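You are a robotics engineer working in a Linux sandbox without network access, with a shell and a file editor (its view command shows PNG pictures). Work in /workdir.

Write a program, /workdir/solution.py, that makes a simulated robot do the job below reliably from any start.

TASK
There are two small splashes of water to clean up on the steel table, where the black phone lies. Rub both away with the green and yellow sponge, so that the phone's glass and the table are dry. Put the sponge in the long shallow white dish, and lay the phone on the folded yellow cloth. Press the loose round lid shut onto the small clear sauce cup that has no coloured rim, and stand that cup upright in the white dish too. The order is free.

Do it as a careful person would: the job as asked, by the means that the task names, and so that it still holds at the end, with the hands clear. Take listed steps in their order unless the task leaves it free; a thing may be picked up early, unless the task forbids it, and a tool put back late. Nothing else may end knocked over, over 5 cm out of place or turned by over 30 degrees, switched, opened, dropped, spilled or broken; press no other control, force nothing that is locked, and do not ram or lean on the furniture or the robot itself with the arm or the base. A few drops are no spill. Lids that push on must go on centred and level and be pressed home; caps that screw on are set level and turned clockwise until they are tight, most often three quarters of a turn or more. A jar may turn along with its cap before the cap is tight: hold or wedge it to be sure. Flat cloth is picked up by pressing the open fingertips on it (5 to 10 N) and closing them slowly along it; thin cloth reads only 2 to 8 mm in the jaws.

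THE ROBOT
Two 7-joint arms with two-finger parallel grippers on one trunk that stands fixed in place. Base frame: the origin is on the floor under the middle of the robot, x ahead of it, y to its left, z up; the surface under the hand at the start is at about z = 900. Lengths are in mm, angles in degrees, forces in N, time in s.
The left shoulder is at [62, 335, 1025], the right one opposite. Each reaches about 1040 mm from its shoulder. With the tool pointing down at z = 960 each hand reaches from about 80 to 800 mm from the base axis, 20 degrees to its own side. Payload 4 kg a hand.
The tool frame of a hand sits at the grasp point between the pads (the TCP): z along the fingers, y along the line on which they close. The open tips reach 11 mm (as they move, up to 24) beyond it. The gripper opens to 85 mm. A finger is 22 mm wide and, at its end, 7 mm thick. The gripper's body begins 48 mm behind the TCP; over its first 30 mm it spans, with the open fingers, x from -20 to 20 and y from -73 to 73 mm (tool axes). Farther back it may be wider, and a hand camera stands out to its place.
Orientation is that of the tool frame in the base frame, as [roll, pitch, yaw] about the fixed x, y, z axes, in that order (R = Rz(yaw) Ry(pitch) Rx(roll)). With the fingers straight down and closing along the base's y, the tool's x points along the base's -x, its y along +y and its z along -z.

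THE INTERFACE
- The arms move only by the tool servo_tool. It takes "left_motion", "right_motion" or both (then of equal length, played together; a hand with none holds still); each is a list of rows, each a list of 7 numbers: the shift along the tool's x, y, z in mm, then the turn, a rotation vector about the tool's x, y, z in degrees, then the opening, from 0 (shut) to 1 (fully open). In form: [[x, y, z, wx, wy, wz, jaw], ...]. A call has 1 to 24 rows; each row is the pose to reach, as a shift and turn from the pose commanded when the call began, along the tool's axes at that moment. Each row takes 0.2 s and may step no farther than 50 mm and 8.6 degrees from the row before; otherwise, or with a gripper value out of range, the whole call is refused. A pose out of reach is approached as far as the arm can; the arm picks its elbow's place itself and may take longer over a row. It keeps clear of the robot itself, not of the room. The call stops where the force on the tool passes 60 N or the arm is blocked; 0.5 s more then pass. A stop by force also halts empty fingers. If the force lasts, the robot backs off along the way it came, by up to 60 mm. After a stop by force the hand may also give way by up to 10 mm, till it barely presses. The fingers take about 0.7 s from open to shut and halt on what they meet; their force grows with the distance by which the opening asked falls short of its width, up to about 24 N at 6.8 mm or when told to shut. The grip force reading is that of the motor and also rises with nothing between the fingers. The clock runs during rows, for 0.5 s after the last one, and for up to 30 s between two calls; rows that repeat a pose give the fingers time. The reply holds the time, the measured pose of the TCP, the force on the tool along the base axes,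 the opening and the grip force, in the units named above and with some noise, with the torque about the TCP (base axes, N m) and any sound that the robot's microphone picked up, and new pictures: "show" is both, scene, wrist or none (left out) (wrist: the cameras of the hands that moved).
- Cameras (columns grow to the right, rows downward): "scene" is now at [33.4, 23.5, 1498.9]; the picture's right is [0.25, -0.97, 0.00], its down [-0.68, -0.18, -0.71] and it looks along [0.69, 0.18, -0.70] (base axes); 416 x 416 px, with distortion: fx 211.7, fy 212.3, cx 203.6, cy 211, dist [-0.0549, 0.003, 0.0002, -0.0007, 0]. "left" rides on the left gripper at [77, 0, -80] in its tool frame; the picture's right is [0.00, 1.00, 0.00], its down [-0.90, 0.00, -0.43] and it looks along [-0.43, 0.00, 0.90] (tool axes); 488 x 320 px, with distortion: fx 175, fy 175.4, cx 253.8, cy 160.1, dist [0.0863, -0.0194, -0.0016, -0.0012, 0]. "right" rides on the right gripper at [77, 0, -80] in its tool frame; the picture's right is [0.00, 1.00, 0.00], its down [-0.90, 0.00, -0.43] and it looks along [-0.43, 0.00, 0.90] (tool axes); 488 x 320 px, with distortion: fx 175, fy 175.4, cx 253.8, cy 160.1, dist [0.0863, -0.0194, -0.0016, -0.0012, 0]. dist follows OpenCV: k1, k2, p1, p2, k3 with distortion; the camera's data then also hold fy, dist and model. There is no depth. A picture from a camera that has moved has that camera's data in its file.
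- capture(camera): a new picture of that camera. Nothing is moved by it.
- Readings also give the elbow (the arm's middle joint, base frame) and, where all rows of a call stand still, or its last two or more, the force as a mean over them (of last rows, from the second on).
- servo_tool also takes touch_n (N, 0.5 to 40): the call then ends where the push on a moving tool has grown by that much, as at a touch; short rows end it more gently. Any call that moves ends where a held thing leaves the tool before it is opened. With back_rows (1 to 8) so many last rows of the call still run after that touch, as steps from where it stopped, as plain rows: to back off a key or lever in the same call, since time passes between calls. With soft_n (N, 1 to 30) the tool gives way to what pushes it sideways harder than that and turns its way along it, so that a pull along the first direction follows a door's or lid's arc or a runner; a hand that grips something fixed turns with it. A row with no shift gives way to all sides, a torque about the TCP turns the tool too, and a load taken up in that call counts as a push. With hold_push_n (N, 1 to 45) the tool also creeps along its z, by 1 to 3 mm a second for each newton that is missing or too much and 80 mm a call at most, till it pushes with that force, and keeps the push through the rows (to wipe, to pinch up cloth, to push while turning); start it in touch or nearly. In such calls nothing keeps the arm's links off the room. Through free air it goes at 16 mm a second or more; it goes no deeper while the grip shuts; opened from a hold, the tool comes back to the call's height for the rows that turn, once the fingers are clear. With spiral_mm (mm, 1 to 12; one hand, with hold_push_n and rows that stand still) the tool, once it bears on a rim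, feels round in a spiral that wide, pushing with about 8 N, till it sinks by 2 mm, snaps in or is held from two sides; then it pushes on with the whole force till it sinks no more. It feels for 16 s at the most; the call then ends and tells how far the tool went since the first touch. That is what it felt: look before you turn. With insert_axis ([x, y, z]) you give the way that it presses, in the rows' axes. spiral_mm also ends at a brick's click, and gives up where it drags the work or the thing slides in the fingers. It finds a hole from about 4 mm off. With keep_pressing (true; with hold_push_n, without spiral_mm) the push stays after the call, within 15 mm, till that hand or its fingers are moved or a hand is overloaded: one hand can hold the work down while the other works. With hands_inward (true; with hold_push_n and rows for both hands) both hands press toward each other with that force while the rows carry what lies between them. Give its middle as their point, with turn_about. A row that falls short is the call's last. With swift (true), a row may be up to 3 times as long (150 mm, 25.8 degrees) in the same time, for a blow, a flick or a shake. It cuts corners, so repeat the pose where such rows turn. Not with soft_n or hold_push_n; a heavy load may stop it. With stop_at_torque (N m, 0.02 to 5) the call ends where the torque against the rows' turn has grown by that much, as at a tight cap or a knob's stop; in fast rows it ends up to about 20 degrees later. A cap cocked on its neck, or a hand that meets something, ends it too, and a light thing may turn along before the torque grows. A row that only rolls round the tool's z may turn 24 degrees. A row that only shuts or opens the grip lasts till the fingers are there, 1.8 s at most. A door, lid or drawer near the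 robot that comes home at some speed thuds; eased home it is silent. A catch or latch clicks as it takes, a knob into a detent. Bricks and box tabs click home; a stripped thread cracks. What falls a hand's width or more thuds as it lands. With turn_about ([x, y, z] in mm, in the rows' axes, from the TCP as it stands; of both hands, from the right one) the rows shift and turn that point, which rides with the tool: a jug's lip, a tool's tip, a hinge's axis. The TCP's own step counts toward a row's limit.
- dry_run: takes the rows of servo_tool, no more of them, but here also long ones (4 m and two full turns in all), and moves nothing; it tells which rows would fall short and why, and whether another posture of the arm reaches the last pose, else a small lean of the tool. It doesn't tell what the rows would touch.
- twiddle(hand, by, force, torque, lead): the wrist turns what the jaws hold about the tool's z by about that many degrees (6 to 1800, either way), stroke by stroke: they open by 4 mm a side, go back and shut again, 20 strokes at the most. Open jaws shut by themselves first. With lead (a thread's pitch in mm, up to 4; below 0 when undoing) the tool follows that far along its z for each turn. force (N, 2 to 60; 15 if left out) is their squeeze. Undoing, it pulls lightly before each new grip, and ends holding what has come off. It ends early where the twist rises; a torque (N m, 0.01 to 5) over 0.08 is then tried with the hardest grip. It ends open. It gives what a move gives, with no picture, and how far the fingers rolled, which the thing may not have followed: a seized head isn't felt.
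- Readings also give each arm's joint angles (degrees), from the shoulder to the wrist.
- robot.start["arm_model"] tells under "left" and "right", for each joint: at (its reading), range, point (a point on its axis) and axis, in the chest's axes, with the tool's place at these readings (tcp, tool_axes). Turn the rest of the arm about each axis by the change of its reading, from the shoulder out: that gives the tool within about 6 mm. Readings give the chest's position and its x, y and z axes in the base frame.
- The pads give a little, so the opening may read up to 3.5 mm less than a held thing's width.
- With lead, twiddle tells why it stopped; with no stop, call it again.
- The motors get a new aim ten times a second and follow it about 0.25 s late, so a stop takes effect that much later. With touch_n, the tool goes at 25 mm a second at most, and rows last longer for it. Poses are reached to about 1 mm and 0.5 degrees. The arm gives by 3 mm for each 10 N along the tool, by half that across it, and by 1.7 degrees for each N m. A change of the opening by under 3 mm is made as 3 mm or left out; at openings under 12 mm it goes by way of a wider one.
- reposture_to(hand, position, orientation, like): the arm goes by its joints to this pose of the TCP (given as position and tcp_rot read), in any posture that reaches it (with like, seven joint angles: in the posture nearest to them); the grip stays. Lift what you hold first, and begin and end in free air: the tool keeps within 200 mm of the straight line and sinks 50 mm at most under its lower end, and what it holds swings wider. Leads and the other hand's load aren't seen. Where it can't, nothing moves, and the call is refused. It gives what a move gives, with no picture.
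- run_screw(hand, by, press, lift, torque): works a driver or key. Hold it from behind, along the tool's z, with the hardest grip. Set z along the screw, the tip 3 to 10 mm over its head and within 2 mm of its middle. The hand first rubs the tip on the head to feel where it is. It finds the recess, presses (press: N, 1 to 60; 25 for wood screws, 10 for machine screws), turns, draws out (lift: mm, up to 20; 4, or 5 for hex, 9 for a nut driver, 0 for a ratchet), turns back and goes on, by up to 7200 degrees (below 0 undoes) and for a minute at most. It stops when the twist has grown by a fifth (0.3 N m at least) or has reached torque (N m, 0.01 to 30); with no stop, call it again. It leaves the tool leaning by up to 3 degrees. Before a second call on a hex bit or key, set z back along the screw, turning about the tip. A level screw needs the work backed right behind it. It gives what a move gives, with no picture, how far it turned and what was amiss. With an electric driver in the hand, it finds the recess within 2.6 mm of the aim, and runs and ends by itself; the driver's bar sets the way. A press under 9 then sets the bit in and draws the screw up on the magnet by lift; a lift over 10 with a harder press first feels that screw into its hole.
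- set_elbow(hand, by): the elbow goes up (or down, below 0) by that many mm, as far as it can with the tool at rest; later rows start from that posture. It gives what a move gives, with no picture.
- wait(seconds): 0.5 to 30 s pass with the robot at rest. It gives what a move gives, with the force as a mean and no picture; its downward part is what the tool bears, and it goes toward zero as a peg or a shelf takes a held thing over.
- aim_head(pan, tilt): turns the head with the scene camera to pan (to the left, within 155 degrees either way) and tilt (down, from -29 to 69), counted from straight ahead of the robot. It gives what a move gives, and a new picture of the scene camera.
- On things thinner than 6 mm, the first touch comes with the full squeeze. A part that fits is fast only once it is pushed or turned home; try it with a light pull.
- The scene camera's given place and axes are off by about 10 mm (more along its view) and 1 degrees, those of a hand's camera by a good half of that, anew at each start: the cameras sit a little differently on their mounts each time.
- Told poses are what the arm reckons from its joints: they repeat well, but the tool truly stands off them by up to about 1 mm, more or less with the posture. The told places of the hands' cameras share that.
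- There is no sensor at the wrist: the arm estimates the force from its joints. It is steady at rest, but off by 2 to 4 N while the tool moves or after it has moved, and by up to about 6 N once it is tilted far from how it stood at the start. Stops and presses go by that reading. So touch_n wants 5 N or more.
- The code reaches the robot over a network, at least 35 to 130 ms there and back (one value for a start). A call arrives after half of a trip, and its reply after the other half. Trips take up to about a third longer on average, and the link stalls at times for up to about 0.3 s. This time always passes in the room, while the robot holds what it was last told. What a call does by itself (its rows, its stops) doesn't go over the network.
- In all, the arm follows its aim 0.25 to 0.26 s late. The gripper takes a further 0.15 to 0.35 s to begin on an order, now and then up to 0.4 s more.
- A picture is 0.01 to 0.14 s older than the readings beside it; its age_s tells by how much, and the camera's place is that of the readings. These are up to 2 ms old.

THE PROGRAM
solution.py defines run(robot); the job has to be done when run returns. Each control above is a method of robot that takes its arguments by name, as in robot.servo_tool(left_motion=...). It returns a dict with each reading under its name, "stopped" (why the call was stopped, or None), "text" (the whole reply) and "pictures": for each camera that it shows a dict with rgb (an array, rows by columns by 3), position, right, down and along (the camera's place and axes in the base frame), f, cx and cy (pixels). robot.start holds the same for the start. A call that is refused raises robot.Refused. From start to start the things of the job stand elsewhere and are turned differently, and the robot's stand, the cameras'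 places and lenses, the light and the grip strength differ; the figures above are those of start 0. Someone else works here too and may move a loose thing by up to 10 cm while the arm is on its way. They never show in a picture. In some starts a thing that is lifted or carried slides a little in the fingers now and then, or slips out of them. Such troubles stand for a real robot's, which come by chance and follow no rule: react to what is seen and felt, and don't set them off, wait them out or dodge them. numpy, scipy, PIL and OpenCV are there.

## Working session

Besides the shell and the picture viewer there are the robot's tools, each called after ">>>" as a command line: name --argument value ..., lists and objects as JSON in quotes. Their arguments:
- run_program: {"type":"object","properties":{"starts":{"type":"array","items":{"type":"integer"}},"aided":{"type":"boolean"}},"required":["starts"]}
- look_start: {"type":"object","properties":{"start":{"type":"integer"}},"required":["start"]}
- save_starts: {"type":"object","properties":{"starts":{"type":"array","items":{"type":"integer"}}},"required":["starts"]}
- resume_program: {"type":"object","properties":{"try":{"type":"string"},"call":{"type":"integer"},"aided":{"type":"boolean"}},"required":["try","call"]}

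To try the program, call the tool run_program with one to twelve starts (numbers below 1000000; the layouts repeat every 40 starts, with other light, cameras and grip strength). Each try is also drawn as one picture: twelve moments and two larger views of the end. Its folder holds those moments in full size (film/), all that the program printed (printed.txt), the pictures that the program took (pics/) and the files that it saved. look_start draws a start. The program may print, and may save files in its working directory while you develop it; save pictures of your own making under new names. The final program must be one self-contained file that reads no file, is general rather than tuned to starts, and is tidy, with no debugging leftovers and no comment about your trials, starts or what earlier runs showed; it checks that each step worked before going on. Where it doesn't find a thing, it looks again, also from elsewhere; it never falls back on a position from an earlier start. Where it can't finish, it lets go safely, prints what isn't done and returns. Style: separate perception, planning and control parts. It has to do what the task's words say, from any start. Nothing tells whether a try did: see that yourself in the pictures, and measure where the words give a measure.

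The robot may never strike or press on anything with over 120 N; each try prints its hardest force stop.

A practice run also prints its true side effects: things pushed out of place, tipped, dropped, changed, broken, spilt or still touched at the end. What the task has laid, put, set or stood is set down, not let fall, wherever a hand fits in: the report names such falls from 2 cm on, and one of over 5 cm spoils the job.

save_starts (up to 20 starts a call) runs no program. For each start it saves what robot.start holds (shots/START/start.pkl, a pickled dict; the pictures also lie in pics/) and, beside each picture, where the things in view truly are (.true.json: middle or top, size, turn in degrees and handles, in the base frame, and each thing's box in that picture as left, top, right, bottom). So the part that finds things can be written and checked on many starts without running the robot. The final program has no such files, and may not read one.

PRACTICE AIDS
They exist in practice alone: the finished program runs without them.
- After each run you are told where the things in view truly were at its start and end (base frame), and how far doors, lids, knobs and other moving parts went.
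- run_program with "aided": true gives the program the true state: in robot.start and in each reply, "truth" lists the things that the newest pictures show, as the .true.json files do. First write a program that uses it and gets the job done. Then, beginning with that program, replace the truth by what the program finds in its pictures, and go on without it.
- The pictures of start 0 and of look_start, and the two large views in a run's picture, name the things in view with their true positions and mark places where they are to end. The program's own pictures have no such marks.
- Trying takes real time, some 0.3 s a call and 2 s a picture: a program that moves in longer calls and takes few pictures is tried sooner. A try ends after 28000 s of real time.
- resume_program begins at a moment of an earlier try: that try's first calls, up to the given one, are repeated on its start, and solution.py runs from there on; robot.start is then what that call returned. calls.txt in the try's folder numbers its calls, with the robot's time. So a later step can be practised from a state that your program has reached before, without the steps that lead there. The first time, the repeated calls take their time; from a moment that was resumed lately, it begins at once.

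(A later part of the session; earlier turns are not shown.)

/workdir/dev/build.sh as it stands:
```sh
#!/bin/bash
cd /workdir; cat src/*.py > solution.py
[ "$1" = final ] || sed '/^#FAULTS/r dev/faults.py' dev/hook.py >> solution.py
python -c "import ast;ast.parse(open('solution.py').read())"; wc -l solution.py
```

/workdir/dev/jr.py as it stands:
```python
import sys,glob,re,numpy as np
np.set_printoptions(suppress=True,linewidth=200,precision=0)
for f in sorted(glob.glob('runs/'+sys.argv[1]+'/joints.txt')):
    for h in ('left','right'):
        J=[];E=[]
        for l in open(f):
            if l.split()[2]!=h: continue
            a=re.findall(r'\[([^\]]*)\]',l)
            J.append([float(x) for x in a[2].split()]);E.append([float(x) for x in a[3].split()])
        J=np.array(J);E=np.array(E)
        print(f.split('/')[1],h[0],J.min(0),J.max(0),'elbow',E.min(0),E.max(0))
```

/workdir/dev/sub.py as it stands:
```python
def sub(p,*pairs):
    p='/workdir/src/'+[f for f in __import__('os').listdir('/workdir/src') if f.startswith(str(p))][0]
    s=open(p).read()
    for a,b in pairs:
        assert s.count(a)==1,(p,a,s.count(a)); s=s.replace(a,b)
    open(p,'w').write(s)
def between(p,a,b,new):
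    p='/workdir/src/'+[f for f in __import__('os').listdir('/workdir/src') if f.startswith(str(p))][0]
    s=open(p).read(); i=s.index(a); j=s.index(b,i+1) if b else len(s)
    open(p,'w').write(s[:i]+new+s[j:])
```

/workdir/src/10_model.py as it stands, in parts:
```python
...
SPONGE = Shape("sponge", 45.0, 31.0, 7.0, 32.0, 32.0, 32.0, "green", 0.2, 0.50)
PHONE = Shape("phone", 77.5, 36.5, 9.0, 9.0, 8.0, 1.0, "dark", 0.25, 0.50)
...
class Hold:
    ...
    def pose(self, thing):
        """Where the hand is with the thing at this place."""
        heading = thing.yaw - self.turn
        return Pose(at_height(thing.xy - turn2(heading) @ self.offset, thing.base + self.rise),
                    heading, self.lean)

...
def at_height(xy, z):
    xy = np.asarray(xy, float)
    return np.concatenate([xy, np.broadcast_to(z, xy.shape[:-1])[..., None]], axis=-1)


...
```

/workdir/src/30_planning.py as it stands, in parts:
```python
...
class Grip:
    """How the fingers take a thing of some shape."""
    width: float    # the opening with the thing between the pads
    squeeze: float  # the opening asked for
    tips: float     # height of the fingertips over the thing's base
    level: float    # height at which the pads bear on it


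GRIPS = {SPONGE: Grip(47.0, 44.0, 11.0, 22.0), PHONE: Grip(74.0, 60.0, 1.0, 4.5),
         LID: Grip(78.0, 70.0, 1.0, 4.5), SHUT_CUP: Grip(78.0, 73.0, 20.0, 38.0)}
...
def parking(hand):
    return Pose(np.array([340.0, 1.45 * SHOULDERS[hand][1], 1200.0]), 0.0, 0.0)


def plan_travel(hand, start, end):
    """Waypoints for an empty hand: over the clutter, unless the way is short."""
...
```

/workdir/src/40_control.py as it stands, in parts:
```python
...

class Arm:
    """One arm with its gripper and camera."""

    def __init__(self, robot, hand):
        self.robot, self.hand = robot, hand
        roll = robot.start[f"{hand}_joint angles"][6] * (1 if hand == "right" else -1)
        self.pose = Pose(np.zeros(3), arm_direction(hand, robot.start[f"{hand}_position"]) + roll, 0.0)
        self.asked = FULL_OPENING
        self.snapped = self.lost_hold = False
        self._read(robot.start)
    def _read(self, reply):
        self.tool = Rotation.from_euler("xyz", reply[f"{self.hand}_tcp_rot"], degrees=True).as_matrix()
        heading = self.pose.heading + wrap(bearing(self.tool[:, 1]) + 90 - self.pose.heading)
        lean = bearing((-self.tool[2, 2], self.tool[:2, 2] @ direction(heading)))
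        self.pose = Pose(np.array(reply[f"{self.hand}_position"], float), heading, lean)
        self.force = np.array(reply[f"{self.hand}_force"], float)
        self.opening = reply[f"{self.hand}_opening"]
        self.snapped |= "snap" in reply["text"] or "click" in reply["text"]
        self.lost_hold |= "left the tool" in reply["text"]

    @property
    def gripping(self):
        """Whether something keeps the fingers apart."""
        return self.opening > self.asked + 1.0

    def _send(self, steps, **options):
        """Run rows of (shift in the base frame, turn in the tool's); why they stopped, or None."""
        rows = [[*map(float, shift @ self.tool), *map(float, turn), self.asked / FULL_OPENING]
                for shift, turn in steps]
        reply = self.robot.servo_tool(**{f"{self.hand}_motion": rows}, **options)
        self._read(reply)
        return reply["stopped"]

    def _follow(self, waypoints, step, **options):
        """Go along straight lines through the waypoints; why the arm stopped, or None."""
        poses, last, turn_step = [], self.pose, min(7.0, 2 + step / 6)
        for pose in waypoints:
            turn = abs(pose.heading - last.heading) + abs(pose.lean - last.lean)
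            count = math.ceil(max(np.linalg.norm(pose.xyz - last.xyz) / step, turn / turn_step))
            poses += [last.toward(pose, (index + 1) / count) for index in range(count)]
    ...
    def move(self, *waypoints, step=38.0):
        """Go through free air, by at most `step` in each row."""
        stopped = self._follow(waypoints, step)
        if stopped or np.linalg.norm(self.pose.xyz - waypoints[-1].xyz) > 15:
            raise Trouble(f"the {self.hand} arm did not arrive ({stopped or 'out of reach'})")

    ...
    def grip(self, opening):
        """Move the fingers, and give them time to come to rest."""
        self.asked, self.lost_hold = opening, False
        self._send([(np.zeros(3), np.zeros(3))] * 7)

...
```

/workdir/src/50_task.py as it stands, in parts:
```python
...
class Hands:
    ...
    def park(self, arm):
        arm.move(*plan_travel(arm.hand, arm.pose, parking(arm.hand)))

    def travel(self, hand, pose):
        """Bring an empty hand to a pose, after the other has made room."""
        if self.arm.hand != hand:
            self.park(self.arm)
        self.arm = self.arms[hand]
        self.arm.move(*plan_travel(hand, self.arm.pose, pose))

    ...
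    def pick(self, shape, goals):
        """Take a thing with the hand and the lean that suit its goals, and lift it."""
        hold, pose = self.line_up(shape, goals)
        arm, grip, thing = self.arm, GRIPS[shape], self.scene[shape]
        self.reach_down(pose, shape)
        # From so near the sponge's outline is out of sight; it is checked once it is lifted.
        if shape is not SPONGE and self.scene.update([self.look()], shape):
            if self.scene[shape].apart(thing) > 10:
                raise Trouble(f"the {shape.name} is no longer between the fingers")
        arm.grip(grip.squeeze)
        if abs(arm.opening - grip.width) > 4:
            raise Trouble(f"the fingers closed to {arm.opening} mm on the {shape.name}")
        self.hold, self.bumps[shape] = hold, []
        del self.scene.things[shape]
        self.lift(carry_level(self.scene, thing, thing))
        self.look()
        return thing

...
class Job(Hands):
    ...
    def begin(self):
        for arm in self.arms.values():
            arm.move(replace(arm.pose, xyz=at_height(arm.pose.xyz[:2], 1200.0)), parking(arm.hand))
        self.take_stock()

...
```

```bash
cd /workdir; python3 - <<'E'
import sys; sys.path.insert(0,'dev')
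from sub import *
sub('30',
('''    level: float    # height at which the pads bear on it
''','''    level: float    # height at which the pads bear on it
    slack: float = 4.0  # by how much a good grip may differ from the width
'''),
('''GRIPS = {SPONGE: Grip(47.0, 44.0, 11.0, 22.0), PHONE''','''GRIPS = {SPONGE: Grip(47.0, 44.0, 11.0, 22.0, slack=7.0), PHONE'''))
sub('40',
('''class Arm:
''','''EASY_POSTURE = [0.0, 15.0, 0.0, 75.0, 0.0, 90.0, 0.0]  # joint angles with the elbow up


class Arm:
'''),
('''        self.opening = reply[f"{self.hand}_opening"]
''','''        self.opening = reply[f"{self.hand}_opening"]
        self.joints = reply[f"{self.hand}_joint angles"]
'''),
('''    def _send(self''','''    @property
    def wound(self):
        """Whether the upper arm has twisted so far that the shoulder may run into its stop."""
        return abs(self.joints[2]) > 55

    def unwind(self):
        """Take an easy posture with the hand where it is, which has to be in free air."""
        angles = Rotation.from_matrix(self.tool).as_euler("xyz", degrees=True)
        self._read(self.robot.reposture_to(hand=self.hand, position=self.pose.xyz.tolist(),
                                           orientation=angles.tolist(), like=EASY_POSTURE))

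    def _send(self'''))
sub('50',
('''        arm.move(*plan_travel(arm.hand, arm.pose, parking(arm.hand)))
''','''        arm.move(*plan_travel(arm.hand, arm.pose, parking(arm.hand)))
        if arm.wound:
            arm.unwind()
'''),
('''        if self.arm.hand != hand:
            self.park(self.arm)
''','''        if self.arm.hand != hand or self.arm.wound:
            self.park(self.arm)
'''),
('''grip.width) > 4:''','''grip.width) > grip.slack:'''),
('''            arm.move(replace(arm.pose, xyz=at_height(arm.pose.xyz[:2], 1200.0)), parking(arm.hand))
''','''            self.park(arm)
'''))
E
grep -n "def plan_travel" -A8 src/30_planning.py; dev/build.sh
```

```text
333:def plan_travel(hand, start, end):
334-    """Waypoints for an empty hand: over the clutter, unless the way is short."""
335-    short = np.linalg.norm((end.xyz - start.xyz)[:2]) < 130 and abs(end.heading - start.heading) < 45
336-    level = max(start.xyz[2], end.xyz[2], TABLE if short else TABLE + 150)
337-    raised = [within_reach(hand, pose.shifted((level - pose.xyz[2]) * UP)) for pose in (start, end)]
338-    return raised + [end]
339-
340-
1791 solution.py
```

>>> run_program --starts '[1059,29,32,35,36,37,38,39]' --aided true

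```text
start 1059: the program ran to its end; ended at 373 s after 195 calls; force stops 0; side effects: none; picture: runs/035_start1059/film.png
truly, at the start (base frame, mm): sponge middle [416.0, -29.0, 916.0]; ladle rest top [420.0, 186.0, 904.0], turned 173.0 degrees; sauce cup middle [557.0, -55.0, 920.0], turned -3.0 degrees; ladle rest middle [420.0, 186.0, 912.0], turned 173.0 degrees; mobile phone middle [700.0, -244.0, 904.0], turned -64.0 degrees; folded cleaning cloth middle [655.0, 104.0, 910.0], turned 100.0 degrees; lid side flap middle [540.0, -382.0, 933.0], turned to 15.7 degrees (shut 104.0, open 0.0)
truly, at the end (base frame, mm): sponge middle [407.0, 129.0, 920.0]; ladle rest top [420.0, 186.0, 904.0], turned 173.0 degrees; sauce cup middle [429.0, 244.0, 924.0], turned 35.0 degrees; ladle rest middle [420.0, 186.0, 912.0], turned 173.0 degrees; mobile phone middle [649.0, 98.0, 925.0], turned -54.0 degrees; folded cleaning cloth middle [655.0, 104.0, 910.0], turned 100.0 degrees; box lid middle [429.0, -668.0, 961.0], turned to 98.4 degrees (shut 98.0, open 0.0); fried-chicken box middle [458.0, -656.0, 959.0], turned -67.0 degrees; box lid middle [515.0, -494.0, 916.0], turned to 7.8 degrees (shut 98.0, open 0.0); fried-chicken box middle [599.0, -515.0, 987.0], turned 80.0 degrees; lid side flap middle [540.0, -382.0, 933.0], turned to 15.7 degrees (shut 104.0, open 0.0); box lid middle [538.0, -542.0, 916.0], turned to 9.8 degrees (shut 98.0, open 0.0); lid side flap middle [500.0, -609.0, 908.0], turned to 1.3 degrees (shut 104.0, open 0.0); lid side flap middle [475.0, -639.0, 903.0], turned to 3.6 degrees (shut 104.0, open 0.0); sauce cup lid middle [429.0, 244.0, 942.0], turned -36.0 degrees; fried-chicken box middle [604.0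, -600.0, 982.0], turned 54.0 degrees
truly, parts that move: lid side flap turns from 104 (shut) to 0 (open) degrees: 15.7 at the start, 15.7 to 15.7 on the way, 15.7 at the end; corner tab turns from 89 (shut) to 0 (open) degrees: 0 at the start, 0 to 0 on the way, 0 at the end; corner tab turns from 88 (shut) to 0 (open) degrees: 0 at the start, 0 to 0 on the way, 0 at the end; front wall panel turns from 83 (shut) to 0 (open) degrees: 0 at the start, 0 to 0 on the way, 0 at the end; front wall panel turns from 82 (shut) to 0 (open) degrees: 0 at the start, 0 to 0 on the way, 0 at the end; lid side flap turns from 104 (shut) to 0 (open) degrees: 15.7 at the start, 15.7 to 15.7 on the way, 15.7 at the end; box lid turns from 98 (shut) to 0 (open) degrees: 7.8 at the start, 7.8 to 7.8 on the way, 7.8 at the end; box lid turns from 98 (shut) to 0 (open) degrees: 98.4 at the start, 98.4 to 98.4 on the way, 98.4 at the end

start 29: the program ran to its end; ended at 389 s after 200 calls; force stops 0; side effects: none; picture: runs/035_start29/film.png
truly, at the start (base frame, mm): sponge middle [435.0, 3.0, 916.0]; ladle rest top [437.0, 221.0, 904.0], turned 1.0 degrees; sauce cup middle [643.0, -65.0, 920.0], turned 148.0 degrees; ladle rest middle [437.0, 221.0, 912.0], turned 1.0 degrees; mobile phone middle [750.0, -194.0, 904.0], turned -64.0 degrees; folded cleaning cloth middle [699.0, 155.0, 910.0], turned -135.0 degrees; lid side flap middle [590.0, -332.0, 933.0], turned to 15.7 degrees (shut 104.0, open 0.0); box lid middle [565.0, -444.0, 916.0], turned to 7.8 degrees (shut 98.0, open 0.0); fried-chicken box middle [649.0, -465.0, 987.0], turned 80.0 degrees; sauce cup lid middle [780.0, -20.0, 905.0], turned -90.0 degrees; rice meal box middle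 [735.0, 395.0, 929.0], turned -88.0 degrees; lid side flap middle [824.0, 275.0, 1016.0], turned to -0.0 degrees (shut 101.0, open 0.0); box lid middle [588.0, -492.0, 916.0], turned to 9.8 degrees (shut 98.0, open 0.0)
truly, at the end (base frame, mm): sponge middle [435.0, 163.0, 920.0]; ladle rest top [437.0, 221.0, 904.0], turned 1.0 degrees; sauce cup middle [438.0, 280.0, 924.0], turned 169.0 degrees; ladle rest middle [437.0, 221.0, 912.0], turned 1.0 degrees; mobile phone middle [700.0, 147.0, 925.0], turned -48.0 degrees; folded cleaning cloth middle [699.0, 155.0, 910.0], turned -135.0 degrees; box lid middle [479.0, -618.0, 961.0], turned to 98.4 degrees (shut 98.0, open 0.0); fried-chicken box middle [508.0, -606.0, 959.0], turned -67.0 degrees; sauce cup lid middle [438.0, 280.0, 942.0], turned -74.0 degrees; box lid middle [565.0, -444.0, 916.0], turned to 7.8 degrees (shut 98.0, open 0.0); lid side flap middle [550.0, -559.0, 908.0], turned to 1.3 degrees (shut 104.0, open 0.0); box lid middle [588.0, -492.0, 916.0], turned to 9.8 degrees (shut 98.0, open 0.0); fried-chicken box middle [649.0, -465.0, 987.0], turned 80.0 degrees; fried-chicken box middle [654.0, -550.0, 982.0], turned 54.0 degrees; lid side flap middle [590.0, -332.0, 933.0], turned to 15.7 degrees (shut 104.0, open 0.0)
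truly, parts that move: lid side flap turns from 104 (shut) to 0 (open) degrees: 15.7 at the start, 15.7 to 15.7 on the way, 15.7 at the end; box lid turns from 98 (shut) to 0 (open) degrees: 7.8 at the start, 7.8 to 7.8 on the way, 7.8 at the end; lid side flap turns from 101 (shut) to 0 (open) degrees: -0 at the start, -0 to -0 on the way, -0 at the end; box lid turns from 98 (shut) to 0 (open) degrees: 9.8 at the start, 9.8 to 9.8 on the way, 9.8 at the end; lid side flap turns from 104 (shut) to 0 (open) degrees: 15.7 at the start, 1.3 to 15.7 on the way, 15.7 at the end; corner tab turns from 89 (shut) to 0 (open) degrees: 0 at the start, 0 to 0 on the way, 0 at the end; box lid turns from 98 (shut) to 0 (open) degrees: 98.4 at the start, 98.4 to 98.4 on the way, 98.4 at the end; lid side flap turns from 104 (shut) to 0 (open) degrees: 1.3 at the start, 1.3 to 1.3 on the way, 1.3 at the end

start 32: the program ran to its end; ended at 390 s after 198 calls; force stops 0; side effects: none; picture: runs/035_start32/film.png
truly, at the start (base frame, mm): sponge middle [433.0, -24.0, 916.0]; ladle rest top [470.0, 265.0, 904.0], turned 6.0 degrees; sauce cup middle [671.0, -51.0, 920.0], turned 0.0 degrees; ladle rest middle [470.0, 265.0, 912.0], turned 6.0 degrees; mobile phone middle [750.0, -194.0, 904.0], turned -64.0 degrees; folded cleaning cloth middle [674.0, 136.0, 910.0], turned 91.0 degrees; lid side flap middle [590.0, -332.0, 933.0], turned to 15.7 degrees (shut 104.0, open 0.0); lid side flap middle [824.0, 275.0, 1016.0], turned to -0.0 degrees (shut 101.0, open 0.0); rice meal box middle [735.0, 395.0, 929.0], turned -88.0 degrees
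truly, at the end (base frame, mm): sponge middle [471.0, 206.0, 920.0]; ladle rest top [470.0, 265.0, 904.0], turned 6.0 degrees; sauce cup middle [465.0, 321.0, 924.0], turned 20.0 degrees; ladle rest middle [470.0, 265.0, 912.0], turned 6.0 degrees; mobile phone middle [668.0, 130.0, 925.0], turned -48.0 degrees; folded cleaning cloth middle [674.0, 136.0, 910.0], turned 91.0 degrees; box lid middle [479.0, -618.0, 961.0], turned to 98.4 degrees (shut 98.0, open 0.0); fried-chicken box middle [508.0, -606.0, 959.0], turned -67.0 degrees; sauce cup lid middle [465.0, 321.0, 942.0], turned -73.0 degrees; box lid middle [565.0, -444.0, 916.0], turned to 7.8 degrees (shut 98.0, open 0.0); lid side flap middle [550.0, -559.0, 908.0], turned to 1.3 degrees (shut 104.0, open 0.0); box lid middle [588.0, -492.0, 916.0], turned to 9.8 degrees (shut 98.0, open 0.0); fried-chicken box middle [649.0, -465.0, 987.0], turned 80.0 degrees; fried-chicken box middle [654.0, -550.0, 982.0], turned 54.0 degrees; lid side flap middle [590.0, -332.0, 933.0], turned to 15.7 degrees (shut 104.0, open 0.0)
truly, parts that move: lid side flap turns from 104 (shut) to 0 (open) degrees: 15.7 at the start, 15.7 to 15.7 on the way, 15.7 at the end; lid side flap turns from 101 (shut) to 0 (open) degrees: -0 at the start, -0 to -0 on the way, -0 at the end; lid side flap turns from 104 (shut) to 0 (open) degrees: 15.7 at the start, 1.3 to 15.7 on the way, 15.7 at the end; box lid turns from 98 (shut) to 0 (open) degrees: 98.4 at the start, 98.4 to 98.4 on the way, 98.4 at the end; box lid turns from 98 (shut) to 0 (open) degrees: 7.8 at the start, 7.8 to 7.8 on the way, 7.8 at the end; lid side flap turns from 104 (shut) to 0 (open) degrees: 1.3 at the start, 1.3 to 1.3 on the way, 1.3 at the end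; box lid turns from 98 (shut) to 0 (open) degrees: 9.8 at the start, 9.8 to 9.8 on the way, 9.8 at the end; corner tab turns from 89 (shut) to 0 (open) degrees: 0 at the start, 0 to 0 on the way, 0 at the end

start 35: the program ran to its end; ended at 403 s after 199 calls; force stops 0; side effects: none; picture: runs/035_start35/film.png
truly, at the start (base frame, mm): sponge middle [494.0, 105.0, 916.0]; ladle rest top [507.0, 444.0, 904.0], turned 46.0 degrees; sauce cup middle [674.0, -52.0, 920.0], turned -3.0 degrees; ladle rest middle [507.0, 444.0, 912.0], turned 46.0 degrees; mobile phone middle [750.0, -194.0, 904.0], turned -64.0 degrees; folded cleaning cloth middle [708.0, 148.0, 910.0], turned 11.0 degrees; lid side flap middle [590.0, -332.0, 933.0], turned to 15.7 degrees (shut 104.0, open 0.0); box lid middle [565.0, -444.0, 916.0], turned to 7.8 degrees (shut 98.0, open 0.0); fried-chicken box middle [649.0, -465.0, 987.0], turned 80.0 degrees; box lid middle [588.0, -492.0, 916.0], turned to 9.8 degrees (shut 98.0, open 0.0); sauce cup lid middle [780.0, -20.0, 905.0], turned -90.0 degrees
truly, at the end (base frame, mm): sponge middle [547.0, 405.0, 920.0]; ladle rest top [507.0, 444.0, 904.0], turned 46.0 degrees; sauce cup middle [465.0, 484.0, 924.0], turned 59.0 degrees; ladle rest middle [507.0, 444.0, 912.0], turned 46.0 degrees; mobile phone middle [708.0, 147.0, 925.0], turned -53.0 degrees; folded cleaning cloth middle [708.0, 148.0, 910.0], turned 11.0 degrees; sauce cup lid middle [465.0, 484.0, 942.0], turned -29.0 degrees; box lid middle [479.0, -618.0, 961.0], turned to 98.4 degrees (shut 98.0, open 0.0); fried-chicken box middle [508.0, -606.0, 959.0], turned -67.0 degrees; box lid middle [565.0, -444.0, 916.0], turned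 to 7.8 degrees (shut 98.0, open 0.0); lid side flap middle [550.0, -559.0, 908.0], turned to 1.3 degrees (shut 104.0, open 0.0); box lid middle [588.0, -492.0, 916.0], turned to 9.8 degrees (shut 98.0, open 0.0); fried-chicken box middle [649.0, -465.0, 987.0], turned 80.0 degrees; fried-chicken box middle [654.0, -550.0, 982.0], turned 54.0 degrees; lid side flap middle [590.0, -332.0, 933.0], turned to 15.7 degrees (shut 104.0, open 0.0); corner tab middle [670.0, 556.0, 901.0], turned to 0.0 degrees (shut 89.0, open 0.0)
truly, parts that move: lid side flap turns from 104 (shut) to 0 (open) degrees: 15.7 at the start, 1.3 to 15.7 on the way, 1.3 at the end; box lid turns from 98 (shut) to 0 (open) degrees: 7.8 at the start, 7.8 to 7.8 on the way, 7.8 at the end; box lid turns from 98 (shut) to 0 (open) degrees: 9.8 at the start, 9.8 to 9.8 on the way, 9.8 at the end; box lid turns from 98 (shut) to 0 (open) degrees: 98.4 at the start, 98.4 to 98.4 on the way, 98.4 at the end; lid side flap turns from 104 (shut) to 0 (open) degrees: 15.7 at the start, 15.7 to 15.7 on the way, 15.7 at the end; lid side flap turns from 104 (shut) to 0 (open) degrees: 1.3 at the start, 1.3 to 1.3 on the way, 1.3 at the end; lid side flap turns from 104 (shut) to 0 (open) degrees: 3.6 at the start, 3.6 to 3.6 on the way, 3.6 at the end; box lid turns from 98 (shut) to 0 (open) degrees: 1.5 at the start, 1.5 to 1.5 on the way, 1.5 at the end

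start 36: the program ran to its end; ended at 419 s after 207 calls; force stops 0; side effects: none; picture: runs/035_start36/film.png
truly, at the start (base frame, mm): sponge middle [531.0, -22.0, 916.0]; ladle rest top [500.0, 200.0, 904.0], turned 0.0 degrees; sauce cup middle [649.0, 1.0, 920.0], turned -105.0 degrees; ladle rest middle [500.0, 200.0, 912.0], turned 0.0 degrees; mobile phone middle [750.0, -194.0, 904.0], turned -64.0 degrees; folded cleaning cloth middle [730.0, 155.0, 910.0], turned -90.0 degrees; lid side flap middle [590.0, -332.0, 933.0], turned to 15.7 degrees (shut 104.0, open 0.0); box lid middle [565.0, -444.0, 916.0], turned to 7.8 degrees (shut 98.0, open 0.0); fried-chicken box middle [649.0, -465.0, 987.0], turned 80.0 degrees; rice meal box middle [735.0, 395.0, 929.0], turned -88.0 degrees; box lid middle [588.0, -492.0, 916.0], turned to 9.8 degrees (shut 98.0, open 0.0); lid side flap middle [824.0, 275.0, 1016.0], turned to -0.0 degrees (shut 101.0, open 0.0); sauce cup lid middle [780.0, -20.0, 905.0], turned -90.0 degrees
truly, at the end (base frame, mm): sponge middle [496.0, 141.0, 920.0]; ladle rest top [500.0, 200.0, 904.0], turned 0.0 degrees; sauce cup middle [500.0, 261.0, 924.0], turned -72.0 degrees; ladle rest middle [500.0, 200.0, 912.0], turned 0.0 degrees; mobile phone middle [731.0, 152.0, 925.0], turned -60.0 degrees; folded cleaning cloth middle [730.0, 155.0, 910.0], turned -90.0 degrees; box lid middle [479.0, -618.0, 961.0], turned to 98.4 degrees (shut 98.0, open 0.0); fried-chicken box middle [508.0, -606.0, 959.0], turned -67.0 degrees; box lid middle [565.0, -444.0, 916.0], turned to 7.8 degrees (shut 98.0, open 0.0); lid side flap middle [550.0, -559.0, 908.0], turned to 1.3 degrees (shut 104.0,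 open 0.0); sauce cup lid middle [500.0, 261.0, 942.0], turned -60.0 degrees; box lid middle [588.0, -492.0, 916.0], turned to 9.8 degrees (shut 98.0, open 0.0); fried-chicken box middle [649.0, -465.0, 987.0], turned 80.0 degrees; fried-chicken box middle [654.0, -550.0, 982.0], turned 54.0 degrees; lid side flap middle [590.0, -332.0, 933.0], turned to 15.7 degrees (shut 104.0, open 0.0)
truly, parts that move: lid side flap turns from 104 (shut) to 0 (open) degrees: 15.7 at the start, 15.7 to 15.7 on the way, 15.7 at the end; box lid turns from 98 (shut) to 0 (open) degrees: 7.8 at the start, 7.8 to 7.8 on the way, 7.8 at the end; box lid turns from 98 (shut) to 0 (open) degrees: 9.8 at the start, 9.8 to 9.8 on the way, 9.8 at the end; lid side flap turns from 101 (shut) to 0 (open) degrees: -0 at the start, -0 to -0 on the way, -0 at the end; lid side flap turns from 104 (shut) to 0 (open) degrees: 15.7 at the start, 15.7 to 15.7 on the way, 15.7 at the end; box lid turns from 98 (shut) to 0 (open) degrees: 98.4 at the start, 98.4 to 98.4 on the way, 98.4 at the end; lid side flap turns from 104 (shut) to 0 (open) degrees: 1.3 at the start, 1.3 to 1.3 on the way, 1.3 at the end; lid side flap turns from 104 (shut) to 0 (open) degrees: 3.6 at the start, 3.6 to 3.6 on the way, 3.6 at the end

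start 37: the program ran to its end; ended at 460 s after 252 calls; force stops 0; side effects: none; picture: runs/035_start37/film.png
truly, at the start (base frame, mm): sponge middle [399.0, -38.0, 916.0]; ladle rest top [430.0, 253.0, 904.0], turned 6.0 degrees; sauce cup middle [595.0, -108.0, 920.0], turned 123.0 degrees; ladle rest middle [430.0, 253.0, 912.0], turned 6.0 degrees; mobile phone middle [701.0, -184.0, 904.0], turned 3.0 degrees; folded cleaning cloth middle [656.0, 140.0, 910.0], turned 3.0 degrees; lid side flap middle [540.0, -332.0, 933.0], turned to 15.7 degrees (shut 104.0, open 0.0); lid side flap middle [774.0, 275.0, 1016.0], turned to -0.0 degrees (shut 101.0, open 0.0); rice meal box middle [685.0, 395.0, 929.0], turned -88.0 degrees; box lid middle [771.0, 398.0, 1025.0], turned to -8.0 degrees (shut 97.0, open 0.0); box lid middle [515.0, -444.0, 916.0], turned to 7.8 degrees (shut 98.0, open 0.0); sauce cup lid middle [730.0, -20.0, 905.0], turned -90.0 degrees
truly, at the end (base frame, mm): sponge middle [432.0, 195.0, 920.0]; ladle rest top [430.0, 253.0, 904.0], turned 6.0 degrees; sauce cup middle [425.0, 311.0, 924.0], turned 163.0 degrees; ladle rest middle [430.0, 253.0, 912.0], turned 6.0 degrees; mobile phone middle [650.0, 135.0, 925.0], turned -56.0 degrees; folded cleaning cloth middle [656.0, 140.0, 910.0], turned 3.0 degrees; box lid middle [429.0, -618.0, 961.0], turned to 98.4 degrees (shut 98.0, open 0.0); fried-chicken box middle [458.0, -606.0, 959.0], turned -67.0 degrees; sauce cup lid middle [425.0, 311.0, 942.0], turned -67.0 degrees; box lid middle [515.0, -444.0, 916.0], turned to 7.8 degrees (shut 98.0, open 0.0); fried-chicken box middle [599.0, -465.0, 987.0], turned 80.0 degrees; lid side flap middle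 [500.0, -559.0, 908.0], turned to 1.3 degrees (shut 104.0, open 0.0); lid side flap middle [475.0, -589.0, 903.0], turned to 3.6 degrees (shut 104.0, open 0.0); box lid middle [538.0, -492.0, 916.0], turned to 9.8 degrees (shut 98.0, open 0.0); fried-chicken box middle [604.0, -550.0, 982.0], turned 54.0 degrees; lid side flap middle [540.0, -332.0, 933.0], turned to 15.7 degrees (shut 104.0, open 0.0)
truly, parts that move: lid side flap turns from 104 (shut) to 0 (open) degrees: 15.7 at the start, 15.7 to 15.7 on the way, 15.7 at the end; lid side flap turns from 101 (shut) to 0 (open) degrees: -0 at the start, -0 to -0 on the way, -0 at the end; box lid turns from 97 (shut) to 0 (open) degrees: -8 at the start, -8 to -8 on the way, -8 at the end; box lid turns from 98 (shut) to 0 (open) degrees: 7.8 at the start, 7.8 to 7.8 on the way, 7.8 at the end; lid side flap turns from 104 (shut) to 0 (open) degrees: 15.7 at the start, 1.3 to 15.7 on the way, 15.7 at the end; corner tab turns from 89 (shut) to 0 (open) degrees: 0 at the start, 0 to 0 on the way, 0 at the end; corner tab turns from 88 (shut) to 0 (open) degrees: 0 at the start, 0 to 0 on the way, 0 at the end; box lid turns from 98 (shut) to 0 (open) degrees: 7.8 at the start, 1.5 to 7.8 on the way, 1.5 at the end
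Trouble: the right arm did not arrive (stopped in row 5 (right hand): the held thing left the tool; the commanded pose is now the measured one).

start 38: the program ran to its end; ended at 380 s after 198 calls; force stops 0; side effects: none; picture: runs/035_start38/film.png
truly, at the start (base frame, mm): sponge middle [485.0, 42.0, 916.0]; ladle rest top [485.0, 481.0, 904.0], turned 164.0 degrees; sauce cup middle [366.0, 32.0, 920.0], turned -86.0 degrees; ladle rest middle [485.0, 481.0, 912.0], turned 164.0 degrees; mobile phone middle [696.0, -163.0, 904.0], turned 164.0 degrees; folded cleaning cloth middle [647.0, 215.0, 910.0], turned 75.0 degrees; lid side flap middle [540.0, -282.0, 933.0], turned to 15.7 degrees (shut 104.0, open 0.0); box lid middle [515.0, -394.0, 916.0], turned to 7.8 degrees (shut 98.0, open 0.0); fried-chicken box middle [599.0, -415.0, 987.0], turned 80.0 degrees; lid side flap middle [774.0, 325.0, 1016.0], turned to -0.0 degrees (shut 101.0, open 0.0); rice meal box middle [685.0, 445.0, 929.0], turned -88.0 degrees
truly, at the end (base frame, mm): sponge middle [473.0, 442.0, 920.0]; ladle rest top [485.0, 481.0, 904.0], turned 164.0 degrees; sauce cup middle [502.0, 536.0, 924.0], turned -57.0 degrees; ladle rest middle [485.0, 481.0, 912.0], turned 164.0 degrees; mobile phone middle [640.0, 214.0, 925.0], turned 131.0 degrees; folded cleaning cloth middle [647.0, 215.0, 910.0], turned 75.0 degrees; box lid middle [429.0, -568.0, 961.0], turned to 98.4 degrees (shut 98.0, open 0.0); fried-chicken box middle [458.0, -556.0, 959.0], turned -67.0 degrees; sauce cup lid middle [502.0, 536.0, 942.0], turned -31.0 degrees; lid side flap middle [500.0, -509.0, 908.0], turned to 1.3 degrees (shut 104.0, open 0.0); box lid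 middle [515.0, -394.0, 916.0], turned to 7.8 degrees (shut 98.0, open 0.0); fried-chicken box middle [604.0, -500.0, 982.0], turned 54.0 degrees; fried-chicken box middle [599.0, -415.0, 987.0], turned 80.0 degrees; box lid middle [538.0, -442.0, 916.0], turned to 9.8 degrees (shut 98.0, open 0.0); lid side flap middle [540.0, -282.0, 933.0], turned to 15.7 degrees (shut 104.0, open 0.0); fried-chicken box middle [665.0, -621.0, 995.0], turned 7.0 degrees
truly, parts that move: lid side flap turns from 104 (shut) to 0 (open) degrees: 15.7 at the start, 15.7 to 15.7 on the way, 15.7 at the end; box lid turns from 98 (shut) to 0 (open) degrees: 7.8 at the start, 1.5 to 98.4 on the way, 7.8 at the end; lid side flap turns from 101 (shut) to 0 (open) degrees: -0 at the start, -0 to -0 on the way, -0 at the end; lid side flap turns from 104 (shut) to 0 (open) degrees: 15.7 at the start, 1.3 to 15.7 on the way, 1.3 at the end; corner tab turns from 89 (shut) to 0 (open) degrees: 0 at the start, 0 to 0 on the way, 0 at the end; corner tab turns from 88 (shut) to 0 (open) degrees: 0 at the start, 0 to 0 on the way, 0 at the end; box lid turns from 98 (shut) to 0 (open) degrees: 98.4 at the start, 98.4 to 98.4 on the way, 98.4 at the end; box lid turns from 98 (shut) to 0 (open) degrees: 7.8 at the start, 7.8 to 7.8 on the way, 7.8 at the end

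start 39: the program ran to its end; ended at 385 s after 201 calls; force stops 0; side effects: none; picture: runs/035_start39/film.png
truly, at the start (base frame, mm): sponge middle [456.0, -1.0, 916.0]; ladle rest top [502.0, 239.0, 904.0], turned -3.0 degrees; sauce cup middle [609.0, -21.0, 920.0], turned -54.0 degrees; ladle rest middle [502.0, 239.0, 912.0], turned -3.0 degrees; mobile phone middle [750.0, -194.0, 904.0], turned -64.0 degrees; folded cleaning cloth middle [706.0, 144.0, 910.0], turned 105.0 degrees; lid side flap middle [590.0, -332.0, 933.0], turned to 15.7 degrees (shut 104.0, open 0.0); lid side flap middle [824.0, 275.0, 1016.0], turned to -0.0 degrees (shut 101.0, open 0.0); rice meal box middle [735.0, 395.0, 929.0], turned -88.0 degrees
truly, at the end (base frame, mm): sponge middle [494.0, 180.0, 920.0]; ladle rest top [502.0, 239.0, 904.0], turned -3.0 degrees; sauce cup middle [505.0, 296.0, 924.0], turned -29.0 degrees; ladle rest middle [502.0, 239.0, 912.0], turned -3.0 degrees; mobile phone middle [703.0, 138.0, 925.0], turned -57.0 degrees; folded cleaning cloth middle [706.0, 144.0, 910.0], turned 105.0 degrees; box lid middle [479.0, -618.0, 961.0], turned to 98.4 degrees (shut 98.0, open 0.0); fried-chicken box middle [508.0, -606.0, 959.0], turned -67.0 degrees; sauce cup lid middle [505.0, 296.0, 942.0], turned -65.0 degrees; box lid middle [565.0, -444.0, 916.0], turned to 7.8 degrees (shut 98.0, open 0.0); lid side flap middle [550.0, -559.0, 908.0], turned to 1.3 degrees (shut 104.0, open 0.0); box lid middle [588.0, -492.0, 916.0], turned to 9.8 degrees (shut 98.0, open 0.0); fried-chicken box middle [649.0, -465.0, 987.0], turned 80.0 degrees; fried-chicken box middle [654.0, -550.0, 982.0], turned 54.0 degrees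; lid side flap middle [590.0, -332.0, 933.0], turned to 15.7 degrees (shut 104.0, open 0.0)
truly, parts that move: lid side flap turns from 104 (shut) to 0 (open) degrees: 15.7 at the start, 15.7 to 15.7 on the way, 15.7 at the end; lid side flap turns from 101 (shut) to 0 (open) degrees: -0 at the start, -0 to -0 on the way, -0 at the end; lid side flap turns from 104 (shut) to 0 (open) degrees: 15.7 at the start, 15.7 to 15.7 on the way, 15.7 at the end; box lid turns from 98 (shut) to 0 (open) degrees: 98.4 at the start, 98.4 to 98.4 on the way, 98.4 at the end; box lid turns from 98 (shut) to 0 (open) degrees: 7.8 at the start, 7.8 to 7.8 on the way, 7.8 at the end; box lid turns from 98 (shut) to 0 (open) degrees: 9.8 at the start, 9.8 to 9.8 on the way, 9.8 at the end; lid side flap turns from 104 (shut) to 0 (open) degrees: 1.3 at the start, 1.3 to 1.3 on the way, 1.3 at the end; corner tab turns from 89 (shut) to 0 (open) degrees: 0 at the start, 0 to 0 on the way, 0 at the end
```

```bash
cd /workdir; python3 dev/jr.py '035*'; grep -h -B1 repos runs/035*/joints.txt | sed 's/  */ /g; s/\.[0-9]//g; s/\. / /g; s/\.\]/]/g' | cut -c1-140 | head -60; grep -h repos -c runs/035*/joints.txt
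```

```text
035_start1059 l [-58. -18. -63.  63. -15.  20. -47.] [ 20.  36.  28. 131.  26. 102.  54.] elbow [ -66.  253. 1368.] [ 291.  400. 1446.]
035_start1059 r [-17. -29. -50.  51. -30.  26. -60.] [104.  45.  75. 130.  35. 110. 116.] elbow [  46. -528. 1320.] [ 329.  -46. 1446.]
035_start29 l [-100.  -34. -114.   63.  -40.   21.  -54.] [ 13.  51.   4. 130.  51. 107.  64.] elbow [ -51.  118. 1294.] [ 377.  482. 1446.]
035_start29 r [-83.  -2. -60.  50. -48.  25. -67.] [ 83.  54.  61. 120.  40. 102.  88.] elbow [  43. -369. 1266.] [ 367.  -65. 1446.]
035_start32 l [-88. -16. -73.  62. -13.  19. -55.] [ 25.  45.   6. 128.  29. 102.  62.] elbow [ -56.  212. 1322.] [ 334.  436. 1446.]
035_start32 r [ -38.   -2.  -86.   51.  -12.   27. -129.] [ 51.  58.  26. 119.  50. 105.  48.] elbow [  47. -554. 1252.] [ 386. -103. 1446.]
035_start35 l [-70. -32. -66.  61. -38.  24. -53.] [ 12.  52.   7. 123.  48. 102.  56.] elbow [ -56.  136. 1290.] [ 381.  421. 1446.]
035_start35 r [ -83.   -2. -101.   37.  -20.   21. -116.] [ 74.  79.  41. 124.  81. 102.  62.] elbow [  41. -599. 1112.] [ 393.  -34. 1446.]
035_start36 l [-94. -19. -82.  62. -16.  22. -57.] [ 17.  40.  14. 126.  32. 103.  63.] elbow [ -67.  258. 1348.] [ 319.  447. 1446.]
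035_start36 r [-96.  -2. -89.  51. -48.  21. -66.] [ 75.  56.  86. 120.  40. 104.  68.] elbow [  37. -434. 1256.] [ 389.  -66. 1446.]
035_start37 l [-147.  -27. -102.   52.  -29.   18.  -51.] [ 16.  56.  13. 135.  41. 103.  58.] elbow [-105.  156. 1265.] [ 399.  398. 1446.]
035_start37 r [ -81.   -8.  -73.   39.  -26.   23. -124.] [ 50.  56.  45. 126.  54. 105.  88.] elbow [  -5. -423. 1261.] [ 405. -104. 1446.]
035_start38 l [ -56.  -22.  -56.   49.  -23.   21. -108.] [ 42.  52.  27. 128.  40. 102.  69.] elbow [ -73.  154. 1286.] [ 347.  458. 1446.]
035_start38 r [-23.  -9. -40.  51. -47.  24. -56.] [ 67.  55.  85. 124.  25. 102.  96.] elbow [  43. -389. 1263.] [ 365.  -40. 1446.]
035_start39 l [-91. -19. -72.  63. -17.  22. -59.] [ 19.  38.  -6. 121.  38. 102.  58.] elbow [ -69.  252. 1356.] [ 307.  481. 1446.]
035_start39 r [-30.  -2. -47.  51. -32.  22. -67.] [ 71.  53.  50. 121.  29. 102. 102.] elbow [  45. -429. 1277.] [ 386.  -52. 1446.]
154 servo right [ 338 -485 1200] [-179 -0 -0] J [ 83 -29 68 78 28 110 -7] E [ 47 -528 1396] stow_phone/check_dry
155 repos right [ 338 -485 1200] [179 -0 -0] J [-16 1 13 77 -0 101 29] E [ 66 -337 1445] stow_phone/check_dry
--
23 servo right [ 340 -486 1199] [-179 -0 0] J [-83 6 -60 75 5 101 24] E [ 56 -368 1444 ] take_stock
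24 repos right [ 340 -486 1199] [-179 0 0] J [-30 2 -0 76 -0 101 29] E [ 69 -341 1444] take_stock
--
88 servo left [ 338 483 1200] [-179 -0 0] J [-93 22 -98 75 23 106 1] E [ 38 481 1417 ] wipe_up/pick/line_up
89 repos left [ 338 483 1200] [-179 0 0] J [-37 1 -9 76 0 101 28] E [ 66 340 1445] wipe_up/pick/line_up
--
194 servo right [ 339 -486 1199] [-179 -0 0] J [ 29 0 61 78 -0 101 31] E [ 71 -333 1446] check/inspect
195 repos right [ 340 -485 1200] [180 -0 0] J [-13 1 16 77 -0 101 30] E [ 69 -337 1445 ] check/inspect
--
13 servo left [ 340 487 1198] [-180 -0 0 ] J [-88 6 -66 75 6 101 22] E [ 51 375 1442] take_stock
14 repos left [ 340 487 1198] [-180 -0 0 ] J [-31 1 -1 76 -0 101 29] E [ 67 340 1445] take_stock
--
26 servo right [ 341 -487 1201 ] [-179 0 0] J [-82 6 -61 74 5 102 23] E [ 56 -374 1442] take_stock
27 repos right [ 342 -486 1201] [-179 0 0] J [-31 2 -1 75 0 102 29] E [ 72 -343 1445] take_stock
--
13 servo left [ 341 486 1200] [180 -0 -0] J [-94 12 -81 74 12 102 15] E [ 43 411 1437 ] take_stock
14 repos left [ 341 486 1200] [180 -0 -0] J [-38 2 -9 76 0 101 29] E [ 67 343 1445 ] take_stock
--
26 servo right [ 337 -485 1198] [-179 0 0 ] J [-96 15 -88 75 15 103 11] E [ 37 -434 1431] take_stock
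27 repos right [ 338 -485 1198] [-179 0 0] J [-37 1 -8 76 0 101 29] E [ 66 -342 1445 ] take_stock
--
199 servo right [ 340 -486 1199] [179 -0 -0] J [ 34 0 65 78 -0 101 30] E [ 71 -334 1445] check/inspect
200 repos right [ 339 -486 1200 ] [179 -0 -0] J [ 57 -1 86 78 1 101 29] E [ 68 -339 1446 ] check/inspect
--
186 servo left [ 339 486 1199] [179 -0 -0] J [-147 -8 -101 75 -9 103 44 ] E [ 113 280 1439] take_stock
187 repos left [ 339 485 1199] [179 -0 -0] J [-38 2 -8 76 -0 101 29] E [ 67 342 1445] take_stock
--
201 servo right [ 339 -486 1198] [-179 -0 -0] J [-80 5 -56 75 3 101 25] E [ 57 -362 1444 ] take_stock
202 repos right [ 339 -486 1199 ] [-179 -0 -0] J [-35 1 -5 76 -0 101 29] E [ 68 -342 1444] take_stock
--
192 servo right [ 340 -484 1200] [180 -0 0] J [ 67 -9 84 78 9 102 19] E [ 46 -389 1441 ] check/inspect
193 repos right [ 340 -484 1200] [179 0 0] J [-22 1 6 76 -0 101 29] E [ 69 -340 1444] check/inspect
--
11 servo left [ 339 484 1201] [-179 -0 0 ] J [-90 7 -71 75 7 102 20] E [ 50 380 1443] take_stock
12 repos left [ 339 484 1201 ] [-179 -0 -0] J [-43 2 -14 76 0 101 28] E [ 66 342 1445] take_stock
1
3
1
1
3
2
1
1
```

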